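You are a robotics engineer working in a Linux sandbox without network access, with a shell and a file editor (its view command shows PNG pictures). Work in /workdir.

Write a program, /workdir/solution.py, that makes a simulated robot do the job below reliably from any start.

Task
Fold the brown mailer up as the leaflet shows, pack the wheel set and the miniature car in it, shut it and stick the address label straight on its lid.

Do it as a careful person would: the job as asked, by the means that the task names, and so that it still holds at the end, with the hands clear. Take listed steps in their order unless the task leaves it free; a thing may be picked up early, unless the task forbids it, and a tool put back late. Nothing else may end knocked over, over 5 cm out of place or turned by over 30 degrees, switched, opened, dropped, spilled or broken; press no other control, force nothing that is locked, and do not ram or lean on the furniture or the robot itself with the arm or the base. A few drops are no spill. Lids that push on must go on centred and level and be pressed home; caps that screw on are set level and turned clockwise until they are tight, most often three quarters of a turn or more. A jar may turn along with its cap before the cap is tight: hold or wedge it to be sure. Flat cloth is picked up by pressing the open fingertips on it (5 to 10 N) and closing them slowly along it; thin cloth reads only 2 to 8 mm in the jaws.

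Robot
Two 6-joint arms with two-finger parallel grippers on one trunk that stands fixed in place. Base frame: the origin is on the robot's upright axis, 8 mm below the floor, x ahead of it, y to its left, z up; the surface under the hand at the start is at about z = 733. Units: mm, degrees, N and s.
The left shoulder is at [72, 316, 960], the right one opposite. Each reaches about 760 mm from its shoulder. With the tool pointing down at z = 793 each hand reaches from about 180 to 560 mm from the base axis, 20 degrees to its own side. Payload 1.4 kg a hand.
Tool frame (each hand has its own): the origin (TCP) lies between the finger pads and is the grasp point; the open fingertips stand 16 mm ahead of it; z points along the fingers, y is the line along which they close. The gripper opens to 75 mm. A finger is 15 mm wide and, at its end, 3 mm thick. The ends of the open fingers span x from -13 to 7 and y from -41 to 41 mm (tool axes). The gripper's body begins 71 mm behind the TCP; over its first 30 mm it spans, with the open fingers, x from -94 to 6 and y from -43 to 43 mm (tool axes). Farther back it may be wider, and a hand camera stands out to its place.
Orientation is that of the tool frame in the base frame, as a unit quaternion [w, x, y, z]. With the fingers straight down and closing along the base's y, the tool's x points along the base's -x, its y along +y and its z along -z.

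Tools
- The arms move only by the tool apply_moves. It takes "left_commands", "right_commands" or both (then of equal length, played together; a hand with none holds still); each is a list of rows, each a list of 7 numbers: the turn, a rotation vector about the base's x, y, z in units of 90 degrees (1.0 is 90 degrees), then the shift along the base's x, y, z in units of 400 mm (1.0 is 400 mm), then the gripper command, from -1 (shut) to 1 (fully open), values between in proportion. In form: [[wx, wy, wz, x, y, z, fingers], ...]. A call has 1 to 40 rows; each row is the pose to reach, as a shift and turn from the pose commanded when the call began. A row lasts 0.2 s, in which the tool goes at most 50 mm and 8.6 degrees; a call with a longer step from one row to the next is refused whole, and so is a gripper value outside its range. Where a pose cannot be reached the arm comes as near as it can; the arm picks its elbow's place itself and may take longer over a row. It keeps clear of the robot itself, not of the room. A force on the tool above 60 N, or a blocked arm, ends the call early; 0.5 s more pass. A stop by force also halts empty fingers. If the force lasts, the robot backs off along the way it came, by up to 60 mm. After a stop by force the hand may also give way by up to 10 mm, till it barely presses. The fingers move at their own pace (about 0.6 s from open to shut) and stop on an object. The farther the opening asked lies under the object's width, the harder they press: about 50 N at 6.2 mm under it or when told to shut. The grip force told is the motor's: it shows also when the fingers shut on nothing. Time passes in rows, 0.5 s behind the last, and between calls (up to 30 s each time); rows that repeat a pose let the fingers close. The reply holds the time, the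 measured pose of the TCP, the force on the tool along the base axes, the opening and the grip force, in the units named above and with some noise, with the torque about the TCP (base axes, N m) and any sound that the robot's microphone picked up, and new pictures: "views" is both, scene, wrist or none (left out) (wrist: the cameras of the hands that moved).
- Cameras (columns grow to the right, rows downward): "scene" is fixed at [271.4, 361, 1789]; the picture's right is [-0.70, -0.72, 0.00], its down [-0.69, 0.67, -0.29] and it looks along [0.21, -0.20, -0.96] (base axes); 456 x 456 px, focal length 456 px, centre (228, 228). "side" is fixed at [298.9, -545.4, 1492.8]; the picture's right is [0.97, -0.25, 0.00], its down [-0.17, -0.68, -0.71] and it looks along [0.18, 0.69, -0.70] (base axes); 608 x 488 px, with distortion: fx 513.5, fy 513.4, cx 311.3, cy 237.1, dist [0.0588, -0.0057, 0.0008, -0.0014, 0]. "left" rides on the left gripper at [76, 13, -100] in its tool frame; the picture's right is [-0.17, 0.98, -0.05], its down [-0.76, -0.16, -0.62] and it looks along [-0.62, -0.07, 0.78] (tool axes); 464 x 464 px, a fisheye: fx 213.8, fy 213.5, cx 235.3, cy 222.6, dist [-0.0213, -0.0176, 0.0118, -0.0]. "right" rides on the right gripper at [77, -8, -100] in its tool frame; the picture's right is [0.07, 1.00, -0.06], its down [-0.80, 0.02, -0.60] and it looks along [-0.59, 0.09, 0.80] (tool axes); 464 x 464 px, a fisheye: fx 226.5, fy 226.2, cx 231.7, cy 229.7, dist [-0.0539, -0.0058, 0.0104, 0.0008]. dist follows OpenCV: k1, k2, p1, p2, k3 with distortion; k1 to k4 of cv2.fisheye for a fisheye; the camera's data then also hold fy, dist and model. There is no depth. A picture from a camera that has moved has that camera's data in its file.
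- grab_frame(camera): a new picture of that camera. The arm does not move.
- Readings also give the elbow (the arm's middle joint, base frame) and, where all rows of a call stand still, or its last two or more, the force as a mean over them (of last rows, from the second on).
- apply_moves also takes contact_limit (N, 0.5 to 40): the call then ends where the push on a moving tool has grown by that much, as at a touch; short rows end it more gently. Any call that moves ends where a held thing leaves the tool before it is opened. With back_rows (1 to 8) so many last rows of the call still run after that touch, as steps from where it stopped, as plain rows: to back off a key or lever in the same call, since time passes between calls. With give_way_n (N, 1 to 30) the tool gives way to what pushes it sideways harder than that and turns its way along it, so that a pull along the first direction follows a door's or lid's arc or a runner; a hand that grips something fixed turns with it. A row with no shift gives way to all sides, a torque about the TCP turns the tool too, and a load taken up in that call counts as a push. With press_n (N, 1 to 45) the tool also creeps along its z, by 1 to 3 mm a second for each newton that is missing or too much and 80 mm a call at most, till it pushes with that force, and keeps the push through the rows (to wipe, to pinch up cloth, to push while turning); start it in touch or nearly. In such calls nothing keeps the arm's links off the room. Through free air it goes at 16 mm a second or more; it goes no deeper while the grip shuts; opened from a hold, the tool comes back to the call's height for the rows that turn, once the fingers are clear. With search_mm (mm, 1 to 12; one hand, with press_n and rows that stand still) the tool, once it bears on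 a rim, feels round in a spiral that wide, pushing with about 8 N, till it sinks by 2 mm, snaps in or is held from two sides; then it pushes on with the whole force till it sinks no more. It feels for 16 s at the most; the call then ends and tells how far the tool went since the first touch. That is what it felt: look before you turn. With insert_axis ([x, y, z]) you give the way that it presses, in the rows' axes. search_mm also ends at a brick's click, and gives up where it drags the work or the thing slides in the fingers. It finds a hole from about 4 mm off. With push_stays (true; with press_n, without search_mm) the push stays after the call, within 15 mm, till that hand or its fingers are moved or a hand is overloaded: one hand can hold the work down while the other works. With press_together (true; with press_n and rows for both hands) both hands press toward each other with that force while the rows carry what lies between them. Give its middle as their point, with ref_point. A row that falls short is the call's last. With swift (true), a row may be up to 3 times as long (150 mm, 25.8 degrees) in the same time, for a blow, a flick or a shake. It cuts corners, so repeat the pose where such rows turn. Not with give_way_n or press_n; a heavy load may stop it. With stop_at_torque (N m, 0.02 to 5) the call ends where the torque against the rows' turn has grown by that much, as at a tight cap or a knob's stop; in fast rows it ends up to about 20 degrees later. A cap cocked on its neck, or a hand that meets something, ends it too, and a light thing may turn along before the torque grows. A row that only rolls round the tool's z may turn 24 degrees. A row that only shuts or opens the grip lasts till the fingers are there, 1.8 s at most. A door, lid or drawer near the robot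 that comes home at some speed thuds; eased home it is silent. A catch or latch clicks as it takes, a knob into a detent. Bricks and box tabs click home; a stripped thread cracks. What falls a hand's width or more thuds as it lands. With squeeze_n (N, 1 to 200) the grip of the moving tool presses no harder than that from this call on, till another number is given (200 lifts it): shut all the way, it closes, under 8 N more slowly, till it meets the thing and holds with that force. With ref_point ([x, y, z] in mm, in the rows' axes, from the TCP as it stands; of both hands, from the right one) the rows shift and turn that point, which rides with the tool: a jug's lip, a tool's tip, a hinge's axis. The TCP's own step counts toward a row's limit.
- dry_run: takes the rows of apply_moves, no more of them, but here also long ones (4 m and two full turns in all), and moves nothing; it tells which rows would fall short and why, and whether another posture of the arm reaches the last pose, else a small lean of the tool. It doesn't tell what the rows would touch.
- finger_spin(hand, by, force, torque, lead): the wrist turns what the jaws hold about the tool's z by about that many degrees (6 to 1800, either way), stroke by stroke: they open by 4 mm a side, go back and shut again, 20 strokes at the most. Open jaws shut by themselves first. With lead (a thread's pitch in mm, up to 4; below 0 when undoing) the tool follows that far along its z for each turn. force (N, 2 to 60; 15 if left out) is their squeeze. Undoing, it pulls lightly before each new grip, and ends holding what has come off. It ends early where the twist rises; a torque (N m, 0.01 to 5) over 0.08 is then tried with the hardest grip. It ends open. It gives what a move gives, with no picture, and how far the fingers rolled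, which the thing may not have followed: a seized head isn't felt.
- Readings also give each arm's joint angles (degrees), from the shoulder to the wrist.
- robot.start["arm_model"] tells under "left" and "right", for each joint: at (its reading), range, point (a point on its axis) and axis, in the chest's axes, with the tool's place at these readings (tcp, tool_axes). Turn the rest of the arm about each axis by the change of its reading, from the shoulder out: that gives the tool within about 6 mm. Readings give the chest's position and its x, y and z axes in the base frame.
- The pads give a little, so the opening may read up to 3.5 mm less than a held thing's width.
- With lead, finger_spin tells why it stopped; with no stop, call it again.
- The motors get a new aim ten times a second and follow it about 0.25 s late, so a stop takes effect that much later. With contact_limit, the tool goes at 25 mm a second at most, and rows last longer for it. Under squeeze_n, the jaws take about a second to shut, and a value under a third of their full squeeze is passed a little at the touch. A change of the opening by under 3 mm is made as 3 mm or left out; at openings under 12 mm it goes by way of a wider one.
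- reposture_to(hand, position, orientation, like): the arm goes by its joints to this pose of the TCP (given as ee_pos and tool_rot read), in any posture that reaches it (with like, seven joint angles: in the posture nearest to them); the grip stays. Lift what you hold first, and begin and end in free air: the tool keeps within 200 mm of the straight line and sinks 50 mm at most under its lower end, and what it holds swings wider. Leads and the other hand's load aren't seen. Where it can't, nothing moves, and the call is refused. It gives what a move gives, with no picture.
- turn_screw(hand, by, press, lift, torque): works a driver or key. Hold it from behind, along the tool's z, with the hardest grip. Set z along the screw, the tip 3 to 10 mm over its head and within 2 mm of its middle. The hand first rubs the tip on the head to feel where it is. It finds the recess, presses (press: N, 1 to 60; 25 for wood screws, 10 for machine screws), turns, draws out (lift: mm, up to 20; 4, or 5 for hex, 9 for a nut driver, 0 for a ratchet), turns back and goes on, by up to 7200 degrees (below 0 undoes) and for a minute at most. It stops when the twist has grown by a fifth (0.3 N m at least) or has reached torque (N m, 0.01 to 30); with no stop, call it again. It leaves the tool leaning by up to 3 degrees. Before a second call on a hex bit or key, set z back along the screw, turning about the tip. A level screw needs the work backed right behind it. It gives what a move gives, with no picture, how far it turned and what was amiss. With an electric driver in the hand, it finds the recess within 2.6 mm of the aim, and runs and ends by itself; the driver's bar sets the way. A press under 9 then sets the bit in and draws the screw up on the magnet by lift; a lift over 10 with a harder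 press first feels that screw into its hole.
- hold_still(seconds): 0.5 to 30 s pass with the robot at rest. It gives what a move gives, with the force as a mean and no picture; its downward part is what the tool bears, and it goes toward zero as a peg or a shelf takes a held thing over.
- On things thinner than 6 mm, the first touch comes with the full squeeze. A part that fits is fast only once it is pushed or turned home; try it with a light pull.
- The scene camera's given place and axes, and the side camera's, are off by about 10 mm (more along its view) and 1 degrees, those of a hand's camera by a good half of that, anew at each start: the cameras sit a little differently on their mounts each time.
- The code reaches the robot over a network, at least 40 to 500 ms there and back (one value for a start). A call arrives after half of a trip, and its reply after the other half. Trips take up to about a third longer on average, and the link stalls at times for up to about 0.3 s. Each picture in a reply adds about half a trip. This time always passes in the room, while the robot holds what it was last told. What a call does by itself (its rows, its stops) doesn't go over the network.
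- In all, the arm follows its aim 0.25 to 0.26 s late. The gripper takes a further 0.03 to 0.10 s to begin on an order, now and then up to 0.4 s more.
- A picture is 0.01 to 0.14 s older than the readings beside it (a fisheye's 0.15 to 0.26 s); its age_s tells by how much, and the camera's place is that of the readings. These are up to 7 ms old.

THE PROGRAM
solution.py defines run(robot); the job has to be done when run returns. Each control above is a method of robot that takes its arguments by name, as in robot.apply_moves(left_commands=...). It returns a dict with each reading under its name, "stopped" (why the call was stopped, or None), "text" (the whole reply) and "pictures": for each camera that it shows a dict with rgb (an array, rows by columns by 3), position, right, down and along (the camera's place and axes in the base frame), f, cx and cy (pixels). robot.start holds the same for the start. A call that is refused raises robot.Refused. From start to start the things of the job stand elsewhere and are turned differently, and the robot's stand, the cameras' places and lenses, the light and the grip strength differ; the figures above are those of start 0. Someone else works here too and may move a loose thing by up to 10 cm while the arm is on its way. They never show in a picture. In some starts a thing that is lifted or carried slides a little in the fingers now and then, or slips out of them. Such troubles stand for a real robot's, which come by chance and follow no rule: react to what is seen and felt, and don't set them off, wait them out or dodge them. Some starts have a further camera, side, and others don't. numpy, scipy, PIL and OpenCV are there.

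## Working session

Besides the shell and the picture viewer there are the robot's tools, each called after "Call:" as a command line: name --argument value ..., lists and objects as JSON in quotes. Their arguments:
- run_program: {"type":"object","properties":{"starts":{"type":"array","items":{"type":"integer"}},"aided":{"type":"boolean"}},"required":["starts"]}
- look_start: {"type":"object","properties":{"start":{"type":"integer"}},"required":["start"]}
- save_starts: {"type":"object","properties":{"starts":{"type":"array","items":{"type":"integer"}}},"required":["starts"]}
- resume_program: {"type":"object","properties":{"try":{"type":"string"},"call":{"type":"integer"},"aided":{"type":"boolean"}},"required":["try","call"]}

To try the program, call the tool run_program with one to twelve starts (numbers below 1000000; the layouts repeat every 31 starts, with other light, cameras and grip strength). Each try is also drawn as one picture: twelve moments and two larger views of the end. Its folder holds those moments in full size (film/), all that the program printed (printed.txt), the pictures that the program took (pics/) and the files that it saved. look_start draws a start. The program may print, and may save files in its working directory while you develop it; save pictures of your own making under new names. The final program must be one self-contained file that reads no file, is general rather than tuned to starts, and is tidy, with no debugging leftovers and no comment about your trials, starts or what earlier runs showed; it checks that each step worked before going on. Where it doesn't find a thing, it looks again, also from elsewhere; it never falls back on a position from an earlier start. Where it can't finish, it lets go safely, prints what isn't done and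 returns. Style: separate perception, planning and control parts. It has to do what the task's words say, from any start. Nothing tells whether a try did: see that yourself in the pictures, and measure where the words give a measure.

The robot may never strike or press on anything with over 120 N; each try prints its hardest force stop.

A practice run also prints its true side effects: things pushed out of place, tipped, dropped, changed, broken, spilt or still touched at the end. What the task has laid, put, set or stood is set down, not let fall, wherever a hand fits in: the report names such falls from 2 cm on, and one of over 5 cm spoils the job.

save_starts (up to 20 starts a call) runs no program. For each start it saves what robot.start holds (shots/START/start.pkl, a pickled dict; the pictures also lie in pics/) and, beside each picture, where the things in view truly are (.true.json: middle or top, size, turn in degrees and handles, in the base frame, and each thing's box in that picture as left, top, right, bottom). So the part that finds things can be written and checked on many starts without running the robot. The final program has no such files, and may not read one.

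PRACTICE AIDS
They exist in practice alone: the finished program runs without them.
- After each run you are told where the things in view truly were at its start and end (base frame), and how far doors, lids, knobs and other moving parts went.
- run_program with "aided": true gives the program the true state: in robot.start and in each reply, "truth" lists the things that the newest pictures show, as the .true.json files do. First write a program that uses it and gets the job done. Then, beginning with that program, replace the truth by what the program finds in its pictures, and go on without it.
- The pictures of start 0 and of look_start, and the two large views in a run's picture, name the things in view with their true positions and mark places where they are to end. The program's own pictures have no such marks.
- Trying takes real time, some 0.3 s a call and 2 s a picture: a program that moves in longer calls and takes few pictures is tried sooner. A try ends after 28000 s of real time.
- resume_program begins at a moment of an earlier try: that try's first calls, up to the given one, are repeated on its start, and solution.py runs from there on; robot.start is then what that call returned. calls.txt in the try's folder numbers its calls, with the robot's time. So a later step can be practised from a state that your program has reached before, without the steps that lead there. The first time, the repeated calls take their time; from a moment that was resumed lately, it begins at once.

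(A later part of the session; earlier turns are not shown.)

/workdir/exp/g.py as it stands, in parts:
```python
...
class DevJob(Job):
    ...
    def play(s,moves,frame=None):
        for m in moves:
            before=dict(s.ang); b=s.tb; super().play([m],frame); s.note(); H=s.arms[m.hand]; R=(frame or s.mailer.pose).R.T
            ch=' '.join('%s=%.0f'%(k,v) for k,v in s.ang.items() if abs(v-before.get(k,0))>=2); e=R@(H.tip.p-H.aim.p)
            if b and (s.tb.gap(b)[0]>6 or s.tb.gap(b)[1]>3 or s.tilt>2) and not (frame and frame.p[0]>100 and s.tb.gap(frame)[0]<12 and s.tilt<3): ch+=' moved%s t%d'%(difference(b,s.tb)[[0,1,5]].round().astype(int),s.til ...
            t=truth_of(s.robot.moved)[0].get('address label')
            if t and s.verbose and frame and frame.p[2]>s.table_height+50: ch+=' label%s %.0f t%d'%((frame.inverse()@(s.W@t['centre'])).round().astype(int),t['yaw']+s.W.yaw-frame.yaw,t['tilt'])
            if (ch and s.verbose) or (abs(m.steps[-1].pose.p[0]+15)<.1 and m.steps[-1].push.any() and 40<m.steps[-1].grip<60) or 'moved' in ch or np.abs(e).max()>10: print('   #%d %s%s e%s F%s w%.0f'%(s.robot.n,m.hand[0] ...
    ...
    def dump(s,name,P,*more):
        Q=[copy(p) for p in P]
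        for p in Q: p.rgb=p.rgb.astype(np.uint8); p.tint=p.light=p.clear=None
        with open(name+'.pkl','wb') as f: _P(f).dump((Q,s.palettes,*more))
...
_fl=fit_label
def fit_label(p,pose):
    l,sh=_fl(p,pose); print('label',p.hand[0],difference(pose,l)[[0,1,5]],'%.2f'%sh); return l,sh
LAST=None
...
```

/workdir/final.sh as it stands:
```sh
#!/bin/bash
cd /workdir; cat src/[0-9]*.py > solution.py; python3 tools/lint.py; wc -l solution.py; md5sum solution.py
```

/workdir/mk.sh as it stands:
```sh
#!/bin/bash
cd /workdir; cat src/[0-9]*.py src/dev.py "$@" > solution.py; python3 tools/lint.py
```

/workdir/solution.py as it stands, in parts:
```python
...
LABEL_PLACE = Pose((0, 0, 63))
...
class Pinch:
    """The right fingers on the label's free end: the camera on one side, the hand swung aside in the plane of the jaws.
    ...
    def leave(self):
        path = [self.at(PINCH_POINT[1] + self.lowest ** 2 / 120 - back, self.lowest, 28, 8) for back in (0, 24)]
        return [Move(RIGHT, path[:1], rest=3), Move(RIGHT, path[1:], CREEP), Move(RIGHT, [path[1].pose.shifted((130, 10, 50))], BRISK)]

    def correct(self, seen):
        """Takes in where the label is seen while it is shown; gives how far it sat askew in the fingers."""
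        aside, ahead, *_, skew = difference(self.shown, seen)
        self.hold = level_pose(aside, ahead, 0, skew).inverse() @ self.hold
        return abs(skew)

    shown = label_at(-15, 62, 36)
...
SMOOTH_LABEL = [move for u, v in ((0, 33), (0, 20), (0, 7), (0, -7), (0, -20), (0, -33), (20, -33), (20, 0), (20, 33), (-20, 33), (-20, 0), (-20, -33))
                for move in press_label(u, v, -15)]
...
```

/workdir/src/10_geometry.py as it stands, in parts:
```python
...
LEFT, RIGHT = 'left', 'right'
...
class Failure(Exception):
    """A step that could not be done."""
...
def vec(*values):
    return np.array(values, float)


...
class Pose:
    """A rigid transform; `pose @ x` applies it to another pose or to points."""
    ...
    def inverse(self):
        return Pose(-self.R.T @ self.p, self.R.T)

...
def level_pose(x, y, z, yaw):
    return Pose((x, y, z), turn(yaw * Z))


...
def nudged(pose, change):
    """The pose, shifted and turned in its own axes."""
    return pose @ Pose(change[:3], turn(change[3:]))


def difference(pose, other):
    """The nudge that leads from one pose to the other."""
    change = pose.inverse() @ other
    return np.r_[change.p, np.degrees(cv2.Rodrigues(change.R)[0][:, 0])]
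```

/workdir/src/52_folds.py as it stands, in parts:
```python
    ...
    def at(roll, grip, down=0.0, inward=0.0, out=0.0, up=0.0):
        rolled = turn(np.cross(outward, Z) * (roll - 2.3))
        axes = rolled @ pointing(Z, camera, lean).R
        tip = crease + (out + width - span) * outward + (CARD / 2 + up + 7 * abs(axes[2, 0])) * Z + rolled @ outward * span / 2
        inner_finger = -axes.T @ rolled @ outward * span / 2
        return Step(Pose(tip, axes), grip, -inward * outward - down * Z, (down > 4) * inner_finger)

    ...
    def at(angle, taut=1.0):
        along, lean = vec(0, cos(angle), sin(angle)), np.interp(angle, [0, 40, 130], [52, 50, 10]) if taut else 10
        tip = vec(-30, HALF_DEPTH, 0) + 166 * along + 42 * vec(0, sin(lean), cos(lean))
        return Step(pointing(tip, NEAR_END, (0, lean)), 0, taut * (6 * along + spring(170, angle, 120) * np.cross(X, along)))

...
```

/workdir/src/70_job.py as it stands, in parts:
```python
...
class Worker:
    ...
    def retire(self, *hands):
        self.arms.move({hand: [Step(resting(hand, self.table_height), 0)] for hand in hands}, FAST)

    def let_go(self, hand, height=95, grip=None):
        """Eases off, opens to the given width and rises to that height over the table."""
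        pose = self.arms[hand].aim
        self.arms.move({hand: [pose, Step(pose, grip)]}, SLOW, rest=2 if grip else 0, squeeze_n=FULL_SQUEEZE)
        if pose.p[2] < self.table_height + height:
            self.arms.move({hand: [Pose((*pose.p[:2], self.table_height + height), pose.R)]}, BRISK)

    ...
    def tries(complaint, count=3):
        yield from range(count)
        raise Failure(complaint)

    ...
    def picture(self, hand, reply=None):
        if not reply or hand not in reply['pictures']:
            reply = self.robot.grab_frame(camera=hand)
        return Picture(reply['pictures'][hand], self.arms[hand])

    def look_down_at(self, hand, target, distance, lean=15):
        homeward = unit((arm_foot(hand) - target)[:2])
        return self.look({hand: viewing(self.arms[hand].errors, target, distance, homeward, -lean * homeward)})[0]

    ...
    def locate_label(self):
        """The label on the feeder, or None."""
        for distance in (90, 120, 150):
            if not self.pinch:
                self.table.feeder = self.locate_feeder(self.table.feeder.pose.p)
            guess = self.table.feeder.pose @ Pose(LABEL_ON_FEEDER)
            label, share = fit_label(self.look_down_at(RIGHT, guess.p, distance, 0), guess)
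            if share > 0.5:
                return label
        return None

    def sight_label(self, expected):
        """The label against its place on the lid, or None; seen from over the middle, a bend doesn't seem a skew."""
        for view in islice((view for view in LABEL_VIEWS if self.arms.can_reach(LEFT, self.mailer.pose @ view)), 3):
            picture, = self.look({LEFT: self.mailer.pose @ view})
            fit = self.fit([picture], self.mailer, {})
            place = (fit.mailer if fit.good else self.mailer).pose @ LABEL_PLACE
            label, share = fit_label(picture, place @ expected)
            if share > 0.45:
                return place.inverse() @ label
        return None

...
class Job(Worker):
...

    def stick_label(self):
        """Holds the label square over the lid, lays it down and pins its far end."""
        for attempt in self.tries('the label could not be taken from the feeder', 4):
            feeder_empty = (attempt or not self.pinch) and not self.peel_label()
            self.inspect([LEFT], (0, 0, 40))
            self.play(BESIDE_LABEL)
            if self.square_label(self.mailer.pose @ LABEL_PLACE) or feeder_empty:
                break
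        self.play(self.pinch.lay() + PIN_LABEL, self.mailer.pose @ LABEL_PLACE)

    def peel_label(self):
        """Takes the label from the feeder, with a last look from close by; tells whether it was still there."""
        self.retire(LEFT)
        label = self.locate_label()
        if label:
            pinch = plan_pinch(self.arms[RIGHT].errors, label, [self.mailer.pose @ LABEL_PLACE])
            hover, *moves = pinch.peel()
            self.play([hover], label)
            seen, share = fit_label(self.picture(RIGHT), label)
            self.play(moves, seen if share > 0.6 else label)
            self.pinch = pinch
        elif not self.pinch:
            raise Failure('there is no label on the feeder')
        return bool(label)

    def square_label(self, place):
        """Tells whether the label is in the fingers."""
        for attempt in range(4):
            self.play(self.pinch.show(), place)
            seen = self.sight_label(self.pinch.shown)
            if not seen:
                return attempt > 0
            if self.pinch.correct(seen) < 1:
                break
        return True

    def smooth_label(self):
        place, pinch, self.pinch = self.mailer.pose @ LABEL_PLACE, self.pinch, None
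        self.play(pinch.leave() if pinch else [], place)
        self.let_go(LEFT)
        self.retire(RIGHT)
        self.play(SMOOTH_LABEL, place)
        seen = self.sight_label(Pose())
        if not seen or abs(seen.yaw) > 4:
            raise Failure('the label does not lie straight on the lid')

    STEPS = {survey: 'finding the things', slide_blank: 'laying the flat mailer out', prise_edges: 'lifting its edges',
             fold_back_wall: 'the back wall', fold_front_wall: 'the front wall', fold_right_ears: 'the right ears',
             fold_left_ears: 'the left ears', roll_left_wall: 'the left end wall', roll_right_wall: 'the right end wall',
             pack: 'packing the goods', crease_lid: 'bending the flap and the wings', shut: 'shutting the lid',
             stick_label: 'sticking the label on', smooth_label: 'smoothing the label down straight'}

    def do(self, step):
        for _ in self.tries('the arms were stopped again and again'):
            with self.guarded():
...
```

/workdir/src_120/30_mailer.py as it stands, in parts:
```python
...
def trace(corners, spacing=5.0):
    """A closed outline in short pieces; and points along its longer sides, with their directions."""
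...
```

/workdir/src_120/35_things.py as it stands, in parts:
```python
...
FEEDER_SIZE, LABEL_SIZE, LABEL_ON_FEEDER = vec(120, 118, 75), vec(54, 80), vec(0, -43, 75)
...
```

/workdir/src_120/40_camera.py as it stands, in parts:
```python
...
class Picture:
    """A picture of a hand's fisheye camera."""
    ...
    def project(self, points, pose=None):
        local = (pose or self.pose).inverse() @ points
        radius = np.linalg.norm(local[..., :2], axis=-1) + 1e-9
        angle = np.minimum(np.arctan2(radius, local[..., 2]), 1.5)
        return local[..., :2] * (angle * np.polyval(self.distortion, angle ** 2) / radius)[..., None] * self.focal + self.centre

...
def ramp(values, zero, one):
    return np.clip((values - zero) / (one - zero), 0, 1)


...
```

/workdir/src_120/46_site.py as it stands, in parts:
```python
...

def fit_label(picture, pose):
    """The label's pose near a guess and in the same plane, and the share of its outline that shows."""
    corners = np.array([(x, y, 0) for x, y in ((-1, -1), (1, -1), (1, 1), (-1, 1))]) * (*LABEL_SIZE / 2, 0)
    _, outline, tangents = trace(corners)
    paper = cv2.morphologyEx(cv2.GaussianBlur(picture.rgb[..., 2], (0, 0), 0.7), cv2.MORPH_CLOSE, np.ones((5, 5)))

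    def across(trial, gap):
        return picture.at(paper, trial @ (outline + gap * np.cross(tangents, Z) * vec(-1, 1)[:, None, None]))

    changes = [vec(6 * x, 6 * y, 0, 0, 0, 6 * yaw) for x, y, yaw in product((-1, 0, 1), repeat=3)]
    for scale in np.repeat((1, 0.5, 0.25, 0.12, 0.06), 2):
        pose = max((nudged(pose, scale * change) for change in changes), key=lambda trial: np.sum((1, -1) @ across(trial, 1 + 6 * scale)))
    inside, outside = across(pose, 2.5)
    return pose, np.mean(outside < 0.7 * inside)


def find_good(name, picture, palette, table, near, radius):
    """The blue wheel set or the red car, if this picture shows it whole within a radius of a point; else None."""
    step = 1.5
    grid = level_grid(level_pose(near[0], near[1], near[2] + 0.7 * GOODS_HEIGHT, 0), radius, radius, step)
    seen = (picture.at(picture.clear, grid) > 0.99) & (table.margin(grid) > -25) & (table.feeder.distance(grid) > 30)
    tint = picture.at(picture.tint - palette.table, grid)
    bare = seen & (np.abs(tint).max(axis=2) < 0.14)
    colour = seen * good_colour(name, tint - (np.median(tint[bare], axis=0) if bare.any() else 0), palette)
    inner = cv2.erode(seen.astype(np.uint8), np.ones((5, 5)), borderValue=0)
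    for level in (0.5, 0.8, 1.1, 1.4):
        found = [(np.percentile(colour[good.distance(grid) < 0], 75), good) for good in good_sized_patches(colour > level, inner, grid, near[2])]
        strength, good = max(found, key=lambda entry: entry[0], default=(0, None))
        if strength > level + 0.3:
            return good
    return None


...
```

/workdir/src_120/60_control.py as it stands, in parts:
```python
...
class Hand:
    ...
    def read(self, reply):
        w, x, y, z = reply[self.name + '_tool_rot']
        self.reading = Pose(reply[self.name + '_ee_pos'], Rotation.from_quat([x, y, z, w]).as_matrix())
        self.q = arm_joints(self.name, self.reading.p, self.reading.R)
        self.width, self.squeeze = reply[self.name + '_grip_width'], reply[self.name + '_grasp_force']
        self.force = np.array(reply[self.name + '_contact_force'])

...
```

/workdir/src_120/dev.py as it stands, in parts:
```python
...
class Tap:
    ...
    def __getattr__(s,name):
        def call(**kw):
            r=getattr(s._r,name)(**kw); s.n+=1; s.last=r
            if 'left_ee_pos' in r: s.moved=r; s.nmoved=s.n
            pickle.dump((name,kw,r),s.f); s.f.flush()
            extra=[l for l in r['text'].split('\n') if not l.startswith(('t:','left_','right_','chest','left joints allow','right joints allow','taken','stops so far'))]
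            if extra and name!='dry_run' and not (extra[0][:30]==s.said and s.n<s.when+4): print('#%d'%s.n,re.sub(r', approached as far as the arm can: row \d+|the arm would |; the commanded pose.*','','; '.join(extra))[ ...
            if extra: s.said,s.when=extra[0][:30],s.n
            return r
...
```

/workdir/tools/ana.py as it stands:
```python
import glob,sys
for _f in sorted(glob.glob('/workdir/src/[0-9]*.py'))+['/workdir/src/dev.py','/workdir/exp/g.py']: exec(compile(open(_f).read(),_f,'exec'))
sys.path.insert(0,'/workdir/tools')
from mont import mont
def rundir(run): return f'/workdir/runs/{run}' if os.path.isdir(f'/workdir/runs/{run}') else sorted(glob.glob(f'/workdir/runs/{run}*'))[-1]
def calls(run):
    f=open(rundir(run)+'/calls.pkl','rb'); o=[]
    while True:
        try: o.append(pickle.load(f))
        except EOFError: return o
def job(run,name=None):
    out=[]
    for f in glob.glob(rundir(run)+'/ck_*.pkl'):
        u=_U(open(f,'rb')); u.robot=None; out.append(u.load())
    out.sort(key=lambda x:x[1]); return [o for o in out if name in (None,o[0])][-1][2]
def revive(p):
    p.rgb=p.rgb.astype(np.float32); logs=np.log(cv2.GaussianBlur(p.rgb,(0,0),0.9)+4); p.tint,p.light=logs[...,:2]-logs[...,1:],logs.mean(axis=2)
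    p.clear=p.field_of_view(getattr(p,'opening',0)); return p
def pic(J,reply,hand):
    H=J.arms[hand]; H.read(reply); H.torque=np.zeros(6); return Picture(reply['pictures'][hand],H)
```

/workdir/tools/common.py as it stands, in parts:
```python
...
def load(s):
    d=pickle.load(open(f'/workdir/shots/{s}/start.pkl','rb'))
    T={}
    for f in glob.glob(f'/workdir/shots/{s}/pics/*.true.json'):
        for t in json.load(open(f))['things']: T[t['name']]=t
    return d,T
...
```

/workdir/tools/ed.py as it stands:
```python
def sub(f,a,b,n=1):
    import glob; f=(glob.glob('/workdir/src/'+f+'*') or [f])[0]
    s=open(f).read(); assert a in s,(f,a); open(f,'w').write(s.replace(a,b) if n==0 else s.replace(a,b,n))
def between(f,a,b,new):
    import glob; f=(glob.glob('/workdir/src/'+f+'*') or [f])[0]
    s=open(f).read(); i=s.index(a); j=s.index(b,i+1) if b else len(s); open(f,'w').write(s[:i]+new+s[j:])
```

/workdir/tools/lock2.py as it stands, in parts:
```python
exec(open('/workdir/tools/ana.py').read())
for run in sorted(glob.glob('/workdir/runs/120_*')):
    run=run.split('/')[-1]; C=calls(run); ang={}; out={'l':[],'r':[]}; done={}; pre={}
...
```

```bash
cd /workdir; d=$(ls -d runs/* | tail -1); cat $d/out.txt | cut -c1-330; ls $d/pics
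```

```text
dict_keys(['brown mailer', 'wheel set', 'brown mailer inside', 'miniature car', 'address label', 'brown mailer lid', 'brown mailer back wall', 'brown mailer front wall', 'brown mailer tuck flap', 'brown mailer left lid wing', 'brown mailer left wall top', 'brown mailer left inner wall', 'brown mailer left back ear', 'brown maile
open {'centre': [424.0, 140.0, 812.0], 'size': [54.0, 80.0, 0.0], 'yaw': -80.0, 'tilt': 19, 'foot_top_z': [798.0, 826.0]}
   label in box [  1.7 -21.5  78.5]
   left [ 2.2 23.6 64.7] F [-1.4 -0.1  9.5] w 0.0
   right [ -4.3 -37.6  85.1] F [-0.6 -0.1  0.6] w 8.4
back0 {'centre': [418.0, 140.0, 811.0], 'size': [54.0, 80.0, 0.0], 'yaw': -80.0, 'tilt': 17, 'foot_top_z': [798.0, 824.0]}
   label in box [  0.7 -27.4  77.5]
   left [ 2.2 23.6 64.7] F [-0.8  0.1  9.9] w 0.0
   right [ -5.5 -43.1  83.5] F [-1.3  0.8 -0.8] w 8.4
back1 {'centre': [412.0, 138.0, 809.0], 'size': [54.0, 80.0, 0.0], 'yaw': -81.0, 'tilt': 15, 'foot_top_z': [798.0, 821.0]}
   label in box [  1.8 -33.7  75.5]
   left [ 2.2 23.6 64.7] F [-0.2  0.2 10. ] w 0.0
   right [ -4.3 -50.   80.4] F [-0.8  1.2 -0.3] w 8.4
back2 {'centre': [406.0, 137.0, 810.0], 'size': [54.0, 80.0, 0.0], 'yaw': -81.0, 'tilt': 16, 'foot_top_z': [797.0, 822.0]}
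   label in box [  1.8 -39.8  76.5]
   left [ 2.2 23.6 64.7] F [-0.6 -0.   9.3] w 0.0
   right [ -4.5 -56.   81.6] F [-1.3  0.5 -0.4] w 8.4
back3 {'centre': [400.0, 137.0, 810.0], 'size': [54.0, 80.0, 0.0], 'yaw': -80.0, 'tilt': 17, 'foot_top_z': [797.0, 823.0]}
   label in box [  0.9 -45.7  76.5]
   left [ 2.2 23.6 64.7] F [-1.  -1.1 10. ] w 0.0
   right [ -5.7 -62.3  82.1] F [-1.1  1.  -0.6] w 8.4
away0 {'centre': [398.0, 124.0, 813.0], 'size': [54.0, 80.0, 0.0], 'yaw': -80.0, 'tilt': 24, 'foot_top_z': [797.0, 830.0]}
   label in box [ 13.4 -49.7  79.5]
   left [ 2.2 23.6 64.7] F [-0.7 -0.1  9.8] w 0.0
   right [  9.  -63.4  89.9] F [-1.6  1.1 -0.3] w 8.4
away1 {'centre': [402.0, 106.0, 818.0], 'size': [54.0, 80.0, 0.0], 'yaw': -81.0, 'tilt': 32, 'foot_top_z': [797.0, 839.0]}
   label in box [ 31.8 -48.6  84.5]
   left [ 2.2 23.6 64.7] F [-0.8 -0.7  9.5] w 0.0
   right [ 26.6 -61.   97.5] F [-2.   1.6  0.2] w 8.4
away2 {'centre': [403.0, 89.0, 822.0], 'size': [54.0, 80.0, 0.0], 'yaw': -80.0, 'tilt': 39, 'foot_top_z': [797.0, 847.0]}
   label in box [ 48.7 -50.2  88.5]
   left [ 2.2 23.6 64.7] F [-1.2 -0.6 10.5] w 0.0
   right [ 44.4 -61.3 103.7] F [-2.8  1.  -0.4] w 8.4
527_right.json
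527_right.png
527_scene.json
527_scene.png
528_left.json
528_left.png
529_right.json
529_right.png
530_left.json
530_left.png
531_right.json
531_right.png
532_left.json
532_left.png
533_right.json
533_right.png
534_left.json
534_left.png
535_right.json
535_right.png
536_left.json
536_left.png
537_right.json
537_right.png
538_left.json
538_left.png
539_right.json
539_right.png
540_left.json
540_left.png
541_right.json
541_right.png
542_left.json
542_left.png
```

```bash
cd /workdir && cat runs/122_start210/pics/518_left.json; ls runs/122_start210/pics | head -30 | tr '\n' ' '; ls tools; python3 - <<'E'
import cv2,numpy as np
I=[cv2.resize(cv2.imread('/workdir/runs/122_start210/pics/%s.png'%k)[10:220,130:370],None,fx=2.4,fy=2.4,interpolation=cv2.INTER_CUBIC) for k in ('518_left','521_left')]
J=[cv2.cvtColor(cv2.convertScaleAbs(i[...,0],alpha=2),cv2.COLOR_GRAY2BGR) for i in I]
cv2.imwrite('/workdir/v/l210.png',np.vstack([np.hstack(I),np.hstack(J)]))
E
```

```text
{"position": [434.7, 149.1, 1020.1], "right": [-0.6357, 0.7628, -0.1188], "down": [0.5973, 0.5836, 0.5502], "along": [0.489, 0.2788, -0.8265], "f": 230.1, "cx": 229.7, "cy": 234.1, "fy": 229.8, "dist": [-0.0774, -0.017, 0.0115, 0.0006], "model": "fisheye", "age_s": 0.234}000_left.json 000_left.png 000_right.json 000_right.png 000_scene.json 000_scene.png 000_side.json 000_side.png 002_right.json 002_right.png 005_right.json 005_right.png 006_right.json 006_right.png 008_right.json 008_right.png 009_right.json 009_right.png 011_right.json 011_right.png 012_right.json 012_right.png 014_right.json 014_right.png 017_left.json 017_left.png 018_left.json 018_left.png 020_left.json 020_left.png ana.py
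avg.py
bodyfit.py
cal1.py
cal2.py
cal3.py
cal4.py
common.py
cz.py
ed.py
flex.py
gd.py
gmap.py
gr.py
jump.py
lag.py
layouts.py
lb.py
lf.py
lint.py
lock.py
lock2.py
mock.py
mont.py
mv.py
plan.py
pp.py
pr.py
res.py
side.py
sitemap.py
tc.py
tfit.py
tgoods.py
tl.py
ttable.py
tv.py
vfit.py
why.py
```

View /workdir/v/l210.png

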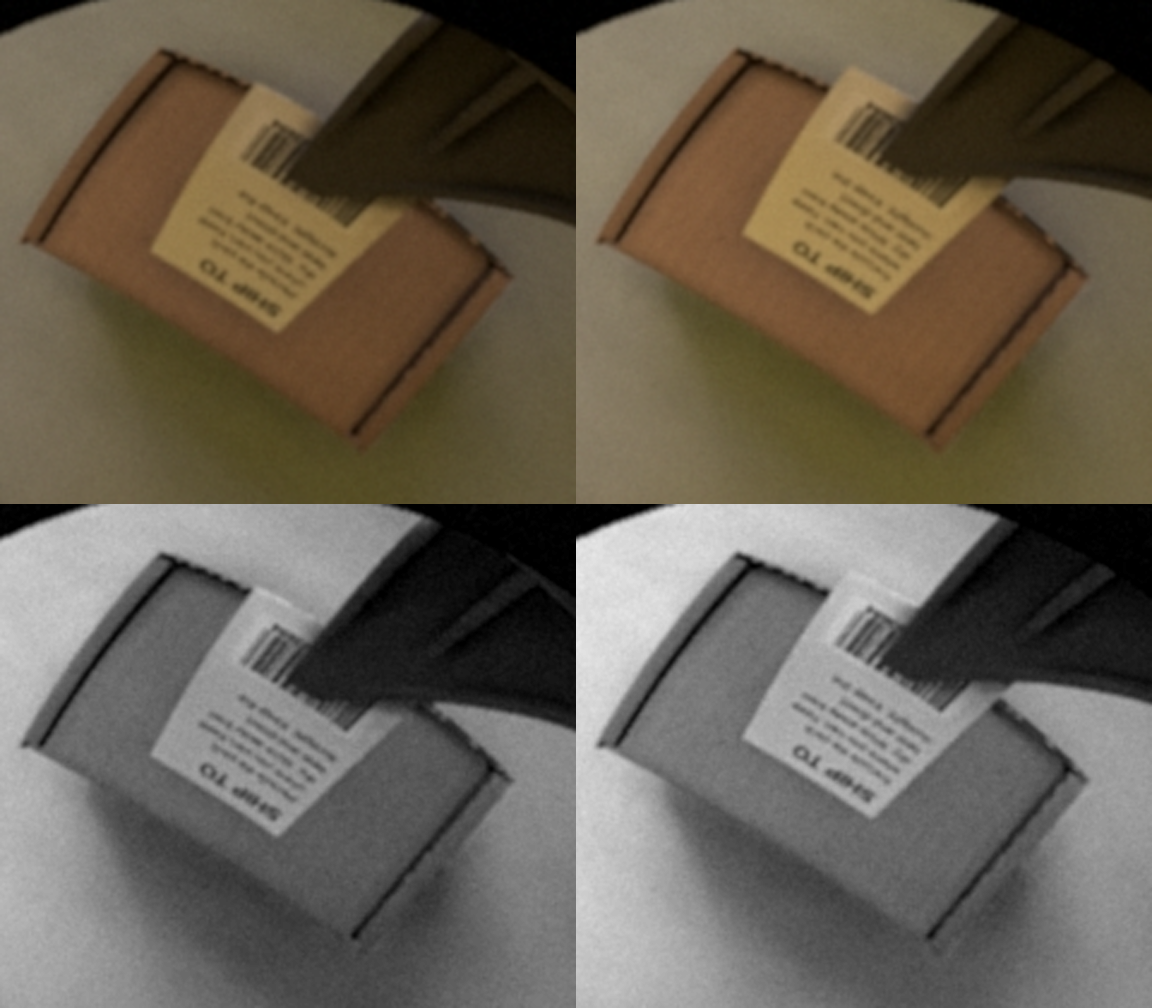

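```bash
cd /workdir && cat tools/lf.py | head -40; cat > tools/l210.py <<'E'
import json,glob
exec(''.join(open(f).read() for f in sorted(glob.glob('/workdir/src/[0-9]*.py'))))
np.set_printoptions(precision=1,suppress=True)
def pic(n):
    d=json.load(open('runs/122_start210/pics/%s.json'%n)); p=Picture.__new__(Picture); p.hand='left'
    p.pose=Pose(d['position'],np.array([d['right'],d['down'],d['along']]).T); p.focal=vec(d['f'],d['fy']); p.centre=vec(d['cx'],d['cy'])-.5; p.distortion=np.r_[d['dist'][::-1],1]
    p.rgb=cv2.imread('runs/122_start210/pics/%s.png'%n)[...,::-1].astype(np.float32)
    logs=np.log(cv2.GaussianBlur(p.rgb,(0,0),.9)+4); p.tint,p.light=logs[...,:2]-logs[...,1:],logs.mean(2); p.clear=np.ones(p.light.shape,bool); return p
box=level_pose(445,145,733.5,-81)
def fixed(n):
    p=pic(n); px=np.array([(161,50),(22,240),(362,450),(512,275)])/2.4+(130,10)-.3
    C=box@np.array([(89.8,-55,65),(89.8,55,65),(-89.8,55,65),(-89.8,-55,65)])
    r=least_squares(lambda x:np.r_[(p.project(C,nudged(p.pose,x))-px).ravel(),x/vec(8,8,8,3,3,3)],np.zeros(6)); p.pose=nudged(p.pose,r.x); return p
if __name__=='__main__':
  out=[]
  for n in ('518_left','521_left'):
    p=fixed(n); e=box@LABEL_PLACE@Pinch.shown; l,s=fit_label(p,e); print(box.inverse()@p.pose.p,difference(e,l),s)
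    I=cv2.resize(p.rgb[...,::-1].astype(np.uint8),None,fx=2.4,fy=2.4,interpolation=cv2.INTER_CUBIC)
    rim=trace(np.array([(x,y,0) for x,y in((-1,-1),(1,-1),(1,1),(-1,1))])*(27,40,0))[0]
    for q,c in((e,(255,0,0)),(l,(0,255,0))): cv2.polylines(I,[((p.project(q@rim)+.5)*2.4).astype(np.int32)],True,c)
    out.append(I[24:528,312:888])
  cv2.imwrite('v/l210.png',np.hstack(out))
E
python3 tools/l210.py
```

```text
exec(open('/workdir/tools/ana.py').read())
ims=[]
for run in sys.argv[1:]:
  for d in sorted(glob.glob('runs/'+run+'*')):
    d=d[5:]
    try: C=calls(d); J=job(d,'shut')
    except Exception: continue
    n0=int(re.search(r'checkpoint shut call (\d+)',open(f'runs/{d}/out.txt').read())[1])
    if n0>len(C): continue
    ns=[n for n in range(n0+1,min(n0+8,len(C))) if 'right' in C[n][2].get('pictures',{})]
    if len(ns)<2: continue
    p1,p2=pic(J,C[ns[0]][2],RIGHT),pic(J,C[ns[1]][2],RIGHT); T,_=truth_of(C[ns[1]][2]); t=T['address label']; f=T['label feeder']
    fr=J.W@level_pose(*t['centre'],t['yaw']); ff=J.W@level_pose(*f['centre'],f['yaw'])
    fe,sc=search_feeder([p1],J.palettes,J.table.feeder.pose.p,260); g=fe.pose@Pose(LABEL_ON_FEEDER); l,sh=fit_label(p2,g); l2,sh2=fit_label(p2,fr)
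    print(d,fr.p[:2].round(),f['size'],'lab-in-feeder',difference(ff,fr)[:3].round(),'guess',difference(fr,g)[[0,1,2,5]],'%.2f'%sc,'fit',difference(fr,l)[[0,1,5]],'%.2f'%sh,'fromtrue',difference(fr,l2)[[0,1,5]],'%.2f'%sh2)
    im=np.ascontiguousarray(p2.rgb[...,::-1].astype(np.uint8)); c=np.array([(x,y,0) for x,y in((-1,-1),(1,-1),(1,1),(-1,1))])*(27,40,0)
    for P,col in((l,(0,0,255)),(fr,(0,255,0))):
        for q in p2.project(P@trace(c)[1]): cv2.circle(im,tuple(int(x) for x in q),1,col,-1)
    ims.append(im[:330,70:400])
cv2.imwrite('/tmp/m.png',mont(ims,4))
[ -5.   -6.7 289.2] [ 1.9  9.7  0.   0.  -0.  -2.2] 0.5192307692307693
[ -5.   -6.7 289.2] [ 0.7 -0.1  0.  -0.   0.  -1.4] 0.5
```

View /workdir/v/l210.png

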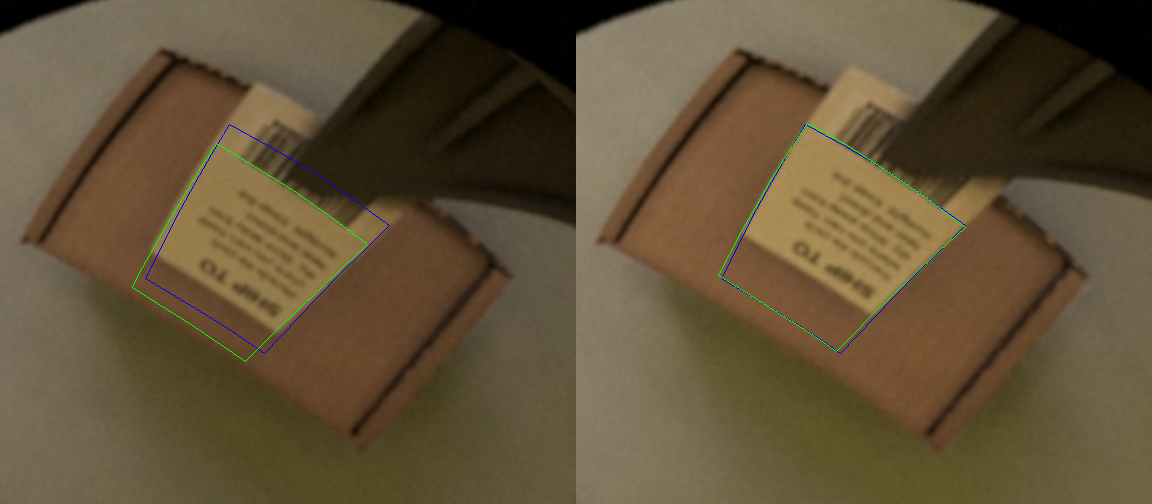

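```bash
cd /workdir && cat tools/ana.py; for d in runs/11[3468]* runs/120*; do echo -n "${d:5} "; grep -h '^label' $d/out.txt | sed 's/label //; s/  */ /g' | tr '\n' ';'; echo; done | cut -c1-220
```

```text
import glob,sys
for _f in sorted(glob.glob('/workdir/src/[0-9]*.py'))+['/workdir/src/dev.py','/workdir/exp/g.py']: exec(compile(open(_f).read(),_f,'exec'))
sys.path.insert(0,'/workdir/tools')
from mont import mont
def rundir(run): return f'/workdir/runs/{run}' if os.path.isdir(f'/workdir/runs/{run}') else sorted(glob.glob(f'/workdir/runs/{run}*'))[-1]
def calls(run):
    f=open(rundir(run)+'/calls.pkl','rb'); o=[]
    while True:
        try: o.append(pickle.load(f))
        except EOFError: return o
def job(run,name=None):
    out=[]
    for f in glob.glob(rundir(run)+'/ck_*.pkl'):
        u=_U(open(f,'rb')); u.robot=None; out.append(u.load())
    out.sort(key=lambda x:x[1]); return [o for o in out if name in (None,o[0])][-1][2]
def revive(p):
    p.rgb=p.rgb.astype(np.float32); logs=np.log(cv2.GaussianBlur(p.rgb,(0,0),0.9)+4); p.tint,p.light=logs[...,:2]-logs[...,1:],logs.mean(axis=2)
    p.clear=p.field_of_view(getattr(p,'opening',0)); return p
def pic(J,reply,hand):
    H=J.arms[hand]; H.read(reply); H.torque=np.zeros(6); return Picture(reply['pictures'][hand],H)
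113_start64 r [ 1.9 1.1 -0.4] 1.00;r [0. 0.4 0.4] 0.73;l [ 1.1 -8.7 -0.1] 0.83;l [-0.4 1.1 -0.7] 1.00;
113_start70 r [0.4 0.4 1.1] 0.71;r [0.4 0.4 0.4] 0.94;l [ 1.9 -8.6 0. ] 0.87;l [-0.4 1.9 -0.4] 1.00;
113_start72 r [-1.5 1.1 0.8] 1.00;r [-0.8 -0.4 -0.4] 0.77;l [ 1.8 -7.9 0.3] 0.85;l [-0.4 0.8 0. ] 1.00;
113_start76 r [ 0.8 1.1 -0.4] 0.90;r [0.8 0.8 0. ] 0.71;l [ -1.1 -10.9 0. ] 0.83;l [0. 1.1 0.4] 1.00;
113_start80 r [ 0.3 1.9 -1.1] 1.00;r [-0.8 0.4 0.4] 0.87;l [ 2.7 -5.3 -0.4] 0.90;l [-0.7 0. 0. ] 1.00;
113_start88 r [-2.3 6.4 2.2] 1.00;r [ 0.4 -6.4 0. ] 0.94;l [ 2.7 -4.9 -0.4] 0.87;l [ 2.3 2.6 -0.4] 1.00;
114_start102 r [ 0.3 2.3 -1.1] 0.79;r [ 0.7 -0.7 0. ] 0.98;l [-0.1 -4.9 0.7] 0.87;l [ 0.4 1.5 -0.4] 1.00;
114_start104 r [1.8 0.2 1.5] 0.98;r [-0.4 0.4 0.4] 0.96;l [-0. -6. -0.4] 0.90;l [1.1 0.8 0. ] 1.00;
114_start105 r [ 1.2 0.3 -3. ] 0.75;r [-1.1 0.8 0.7] 0.96;l [ 1.5 -9.4 -0.4] 0.79;l [ 1.1 -1.1 0. ] 1.00;
114_start108 r [ 1.1 -1.6 -0.8] 0.88;r [ 0.4 -1.4 0. ] 0.77;l [ 2.6 -6.4 0. ] 0.87;l [-1.5 1.1 0.4] 1.00;
114_start94 r [-1.9 -0.1 -1.5] 1.00;r [ 0.7 -1.5 0.4] 1.00;l [ 1.9 -1.1 0. ] 0.92;l [3. 0. 0.] 1.00;
114_start96 
114_start98 r [0.4 1.5 0. ] 1.00;r [ 0.7 0. -0.4] 0.96;l [ 0.7 -4.9 0. ] 0.87;l [-1.1 0.8 0.7] 1.00;
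114_start99 r [-2.3 0.8 1.5] 1.00;r [ 0.4 -0.3 0. ] 0.75;l [ 1.9 -4.1 0.4] 0.87;l [ 0.7 -1.1 0. ] 1.00;
116_start110 r [ 2.6 -3.4 0.4] 0.88;r [0. 1.6 0.4] 0.75;l [ 1.5 -6.8 -1.1] 0.85;l [-1.8 -3.1 0.4] 0.85;l [0.8 3.8 0.8] 1.00;
116_start112 r [ 0. 0. -0.7] 0.73;r [-1.5 1.6 0.8] 0.73;l [ 0.8 -5.2 -0.8] 0.87;l [ 0.7 -0.8 0.4] 1.00;
116_start113 r [-1.5 -0.6 -0.4] 1.00;r [-1.1 0.1 0. ] 0.75;l [ 2.2 -7.9 0.4] 0.87;l [0. 1.1 0.4] 1.00;
116_start115 r [0.8 2.3 1.1] 0.81;r [-0.8 0.1 0.7] 0.77;l [ 0.7 -6.4 -0.8] 0.85;l [ 0.7 -0.4 0.7] 1.00;
116_start116 r [-0.4 0.3 0.8] 0.79;r [1.1 1.9 0. ] 0.96;l [-2.6 -6. 1.1] 0.85;l [-2.5 -4.2 0.1] 0.87;l [ 1.9 4.5 -0.4] 1.00;
116_start117 r [ 1.1 -0.7 0. ] 0.88;r [-0.4 1.5 0.7] 0.77;l [ 1.1 -9.1 0. ] 0.81;l [ 1.1 -1.5 0.4] 1.00;
116_start118 r [-0. 0.8 0. ] 0.77;r [0.7 0. 0.4] 0.90;l [ 2.2 -11.3 -0.4] 0.85;l [-0.7 2.3 0.8] 1.00;
118_start125 r [-1.1 -4.9 1.1] 0.81;r [ 0. -1.5 0.4] 0.81;l [1.9 0.4 0. ] 0.92;l [ 0.4 -2.2 0. ] 1.00;
118_start127 r [ 1.1 0.8 -1.1] 0.83;r [-1.5 0.4 0.8] 0.73;l [ 1.9 -5.2 -0.4] 0.88;l [ 1.9 -1.5 0.4] 1.00;
118_start131 r [ 9.5 -2.3 -1.9] 0.79;r [-1.5 -0.7 0.8] 0.98;l [ 6. -6. -0.4] 0.90;l [-0.4 2.3 -0.4] 1.00;
118_start137 r [ 0. 0.4 -0.4] 1.00;r [0.4 0.4 0.4] 0.87;l [ 3.1 -8. -0.4] 0.90;l [-1.1 2.2 0. ] 1.00;
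118_start139 r [0. 3. 1.9] 0.81;r [ 1.1 -0.7 0.4] 0.79;l [ 0.6 -6.8 -0.1] 0.77;l [-0.8 -0.4 0. ] 1.00;
118_start142 r [ 1.1 1.5 -1.5] 1.00;r [-0.4 0.1 0.8] 0.92;l [ 2.3 -6. -0.7] 0.87;l [0.7 0. 0.4] 1.00;
118_start146 r [1.1 1.9 1.1] 0.98;r [-0.8 0.8 0.4] 0.87;l [ 1.5 -7.5 -0.4] 0.85;l [1.5 0.4 0.4] 1.00;
118_start150 r [-1.5 6.5 1.9] 1.00;r [ 0.7 -5.9 0. ] 0.88;l [ 1.9 -7.5 -0.4] 0.87;l [0.4 1.1 0.4] 1.00;
120_start155 r [ 0.4 1.9 -0.4] 1.00;r [ 0. -1.1 0. ] 0.98;l [ 1.1 -5.2 0. ] 0.87;l [ 1.1 -0.8 0.4] 1.00;
120_start156 r [-0.3 -5.2 1.1] 1.00;r [ 0.7 -0.7 0.7] 1.00;l [ 3. 0.3 -0.4] 0.83;l [-0. -2.2 0.4] 1.00;
120_start157 r [2.2 0.4 0. ] 1.00;r [-0.8 0.2 -0.4] 0.83;l [ 1.9 -7.5 0.8] 0.83;l [ 0. -0.4 0. ] 1.00;
120_start159 r [ 1.5 -0.7 0.8] 0.88;r [-1.1 0.8 0.4] 0.81;l [ 0.7 -8.6 0.4] 0.87;l [0. 2.2 0. ] 1.00;
120_start160 r [ 1.1 1.1 -0.4] 1.00;r [0.7 0.4 0.4] 0.92;l [-1.8 -7.2 -0.7] 0.88;l [0.4 0.4 0.7] 1.00;
120_start161 r [-0.1 1.9 -1.9] 1.00;r [-0.8 -0.3 0.7] 0.81;l [ 2.6 -6. -1.1] 0.87;l [-1.1 -3.4 -0.4] 0.87;l [2.3 4.9 0. ] 1.00;
120_start168 r [-0.4 -0.4 -0.4] 0.98;r [0. 1.2 0. ] 0.81;l [ 2.2 -7.5 -0.4] 0.90;l [0. 0.7 0. ] 1.00;
120_start181 r [-0.7 4.5 2.2] 1.00;r [ 1.1 -6.3 -0.4] 0.81;l [ 0.8 -9.8 -0.4] 0.85;l [2.2 3.8 0. ] 1.00;
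```

```bash
cd /workdir && python3 - <<'E'
exec(open('tools/ed.py').read())
between('46_',"def fit_label","def find_good",'''def fit_label(picture, guess):
    """The label's pose near a guess and in the same plane, and the share of its outline that shows.

    At first each point of the outline counts alike, so that the stark edge of a finger or of the bar code doesn't outweigh the rest.
    """
    corners = np.array([(x, y, 0) for x, y in ((-1, -1), (1, -1), (1, 1), (-1, 1))]) * (*LABEL_SIZE / 2, 0)
    _, outline, tangents = trace(corners)
    paper = cv2.morphologyEx(cv2.GaussianBlur(picture.rgb[..., 2], (0, 0), 0.7), cv2.MORPH_CLOSE, np.ones((5, 5)))

    def across(trial, gap):
        return picture.at(paper, trial @ (outline + gap * np.cross(tangents, Z) * vec(-1, 1)[:, None, None]))

    def share_shown(trial):
        inside, outside = across(trial, 2.5) + 1
        return np.mean(ramp(outside / inside, 0.9, 0.75))

    trials = product(range(-15, 16, 3), range(-27, 22, 3), range(-9, 10, 3))
    pose = max((guess @ level_pose(x, y, 0, yaw) for x, y, yaw in trials), key=share_shown)
    changes = [vec(x, y, 0, 0, 0, yaw) for x, y, yaw in product((-1, 0, 1), repeat=3)]
    for step in (1.5, 1.5, 0.75, 0.75, 0.35, 0.35):
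        pose = max((nudged(pose, step * change) for change in changes), key=lambda trial: np.sum((1, -1) @ across(trial, 1 + step)))
    return pose, share_shown(pose)


''')
E
cat > tools/lf2.py <<'E'
exec(open('/workdir/tools/ana.py').read())
new=_fl; s=open('src_120/46_site.py').read(); exec(s[s.index('def fit_label'):s.index('def find_good')]); old=fit_label
if not os.path.exists('/tmp/labels.pkl'):
  D=[]
  for d in sorted(glob.glob('runs/1[01][0-9]_*')+glob.glob('runs/120_*')):
    d=d[5:]
    try:
        txt=open(f'runs/{d}/out.txt').read()
        if 'resumed' in txt or 'checkpoint smooth_label' not in txt: continue
        C=calls(d); J=job(d,'stick_label')
    except Exception as e: print(d,e); continue
    n0,n1=[int(re.search(r'checkpoint %s call (\d+)'%k,txt)[1]) for k in ('shut','stick_label')]
    r=[n for n in range(n0+1,n1) if 'right' in C[n][2].get('pictures',{})]; l=[n for n in range(n0+1,len(C)) if 'left' in C[n][2].get('pictures',{})]
    last=lambda n: next(C[k][2] for k in range(n,0,-1) if 'left_ee_pos' in C[k][2])
    for n in r[1:]+l[1:]:
        h=RIGHT if n in r else LEFT; H=J.arms[h]; H.read(last(n)); H.torque=np.zeros(6); p=Picture(C[n][2]['pictures'][h],H)
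        g=J.table.feeder.pose@Pose(LABEL_ON_FEEDER) if h==RIGHT else J.mailer.pose@LABEL_PLACE@(Pinch.shown if n<n1 else Pose())
        D.append((d,'feeder' if h==RIGHT else 'shown' if n<n1 else 'laid',p.rgb.astype(np.uint8),p.pose.p,p.pose.R,p.focal,p.centre,p.distortion,g.p,g.R))
  pickle.dump(D,open('/tmp/labels.pkl','wb'))
D=pickle.load(open('/tmp/labels.pkl','rb')); S={}; t0=time.time()
for d,kind,rgb,pp,pR,f,c,dist,gp,gR in D:
    p=Picture.__new__(Picture); p.rgb,p.pose,p.focal,p.centre,p.distortion=rgb.astype(np.float32),Pose(pp,pR),f,c,dist; g=Pose(gp,gR)
    a,sa=old(p,g); b,sb=new(p,g); g2=g@level_pose(5,13,0,3); c_,sc=new(p,g2); o2,_=old(p,g2)
    S.setdefault(kind,[]).append(np.r_[difference(a,b)[[0,1,5]],difference(a,c_)[[0,1,5]],10*sb,np.abs(difference(a,o2)).max()>3])
    if np.abs(S[kind][-1][:6]).max()>1.5: print(d,kind,difference(g,a)[[0,1,5]],'%.2f'%sa,S[kind][-1])
for k,v in S.items(): v=np.array(v); print(k,len(v),'rms',np.sqrt((v[:,:6]**2).mean(0)),'min share',v[:,6].min().round(1),'old lost',v[:,7].sum())
print((time.time()-t0)/len(D))
E
python3 tools/l210.py; python3 tools/lf2.py
```

```text
[ -5.   -6.7 289.2] [  1.1 -13.9   0.    0.    0.   -1.5] 0.78130794
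[ -5.   -6.7 289.2] [  0.  -26.3   0.    0.    0.   -1.5] 0.7394604
feeder 90 rms [0.1 0.1 0.2 0.1 0.2 0.2] min share 7.5 old lost 2.0
shown 48 rms [0.1 0.1 0.1 0.1 0.1 0.2] min share 7.4 old lost 15.0
laid 45 rms [0.1 0.1 0.1 0.1 0.2 0.2] min share 10.0 old lost 0.0
0.23763546266190994
```

View /workdir/v/l210.png

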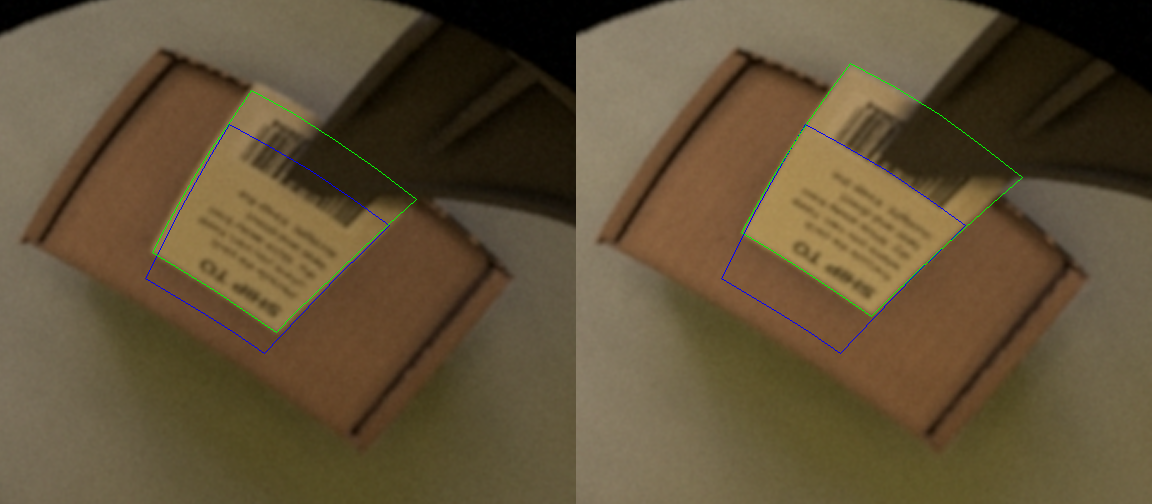

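```bash
cd /workdir && python3 - <<'E'
exec(open('tools/ed.py').read())
sub('46_','''    """The label's pose near a guess and in the same plane, and the share of its outline that shows.
''','''    """The label's pose near a guess and in the same plane; None if too little of its outline shows.
''')
sub('46_',"    return pose, share_shown(pose)\n","    return pose if share_shown(pose) > 0.55 else None\n")
sub('70_',"""            label, share = fit_label(self.look_down_at(RIGHT, guess.p, distance, 0), guess)
            if share > 0.5:
""","""            label = fit_label(self.look_down_at(RIGHT, guess.p, distance, 0), guess)
            if label:
""")
sub('70_',"""            label, share = fit_label(picture, place @ expected)
            if share > 0.45:
""","""            label = fit_label(picture, place @ expected)
            if label:
""")
sub('70_',"""            seen, share = fit_label(self.picture(RIGHT), label)
            self.play(moves, seen if share > 0.6 else label)
""","""            self.play(moves, fit_label(self.picture(RIGHT), label) or label)
""")
sub('70_',"if self.pinch.correct(seen) < 1:","if np.all(self.pinch.correct(seen) < (12, 1)):")
sub('54_',"gives how far it sat askew in the fingers.","gives how far off and how far askew it was.")
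sub('54_',"        return abs(skew)\n","        return vec(np.hypot(aside, ahead), abs(skew))\n")
sub('54_',"for back in (0, 24)]","for back in (0, 29)]")
between('70_',"    def smooth_label","    STEPS =",'''    def smooth_label(self):
        """A label that has stayed on the fingers is laid down again."""
        for attempt in self.tries('the label does not stay on the lid'):
            if attempt:
                self.stick_label()
            place, pinch, self.pinch = self.mailer.pose @ LABEL_PLACE, self.pinch, None
            self.play(pinch.leave() if pinch else [], place)
            self.let_go(LEFT)
            self.retire(RIGHT)
            self.play(SMOOTH_LABEL, place)
            seen = self.sight_label(Pose())
            if seen:
                break
            self.pinch = pinch
        if abs(seen.yaw) > 4:
            raise Failure('the label lies askew on the lid')

''')
sub('exp/g.py',"""    l,sh=_fl(p,pose); print('label',p.hand[0],difference(pose,l)[[0,1,5]],'%.2f'%sh); return l,sh""","""    l=_fl(p,pose); print('label',p.hand[0],l and difference(pose,l)[[0,1,5]]); return l""")
E
cat > /tmp/t.py <<'E'
__name__='x'; exec(open('tools/l210.py').read())
s=open('src/46_site.py').read(); exec(s[s.index('def fit_label'):s.index('def find_good')].replace("return pose if share_shown(pose) > 0.55 else None","return share_shown(pose)"))
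p=fixed('569_left'); print(fit_label(p,box@LABEL_PLACE),fit_label(p,box@LABEL_PLACE@Pinch.shown))
for n in('571_left','573_left'): print(fit_label(pic(n),box@LABEL_PLACE))
E
python3 /tmp/t.py; ./final.sh
```

```text
0.19214419 0.15507944
0.14483222
0.16308464
2513 solution.py
f0a0ae94c4544907eda41d06028b767e  solution.py
```

```bash
cd /workdir && cat > exp/miss.py <<'E'

def _sq(s,place):
    r=Job.square_label(s,place)
    if not hasattr(s,'missed') and s.robot.n%2:
        s.missed=True; s.pinch.hold=level_pose(0,-22,0,0)@s.pinch.hold; print('FORCED MISS')
    return r
DevJob.square_label=_sq
E
./mk.sh exp/g.py exp/miss.py
```

```text
(no output)
```

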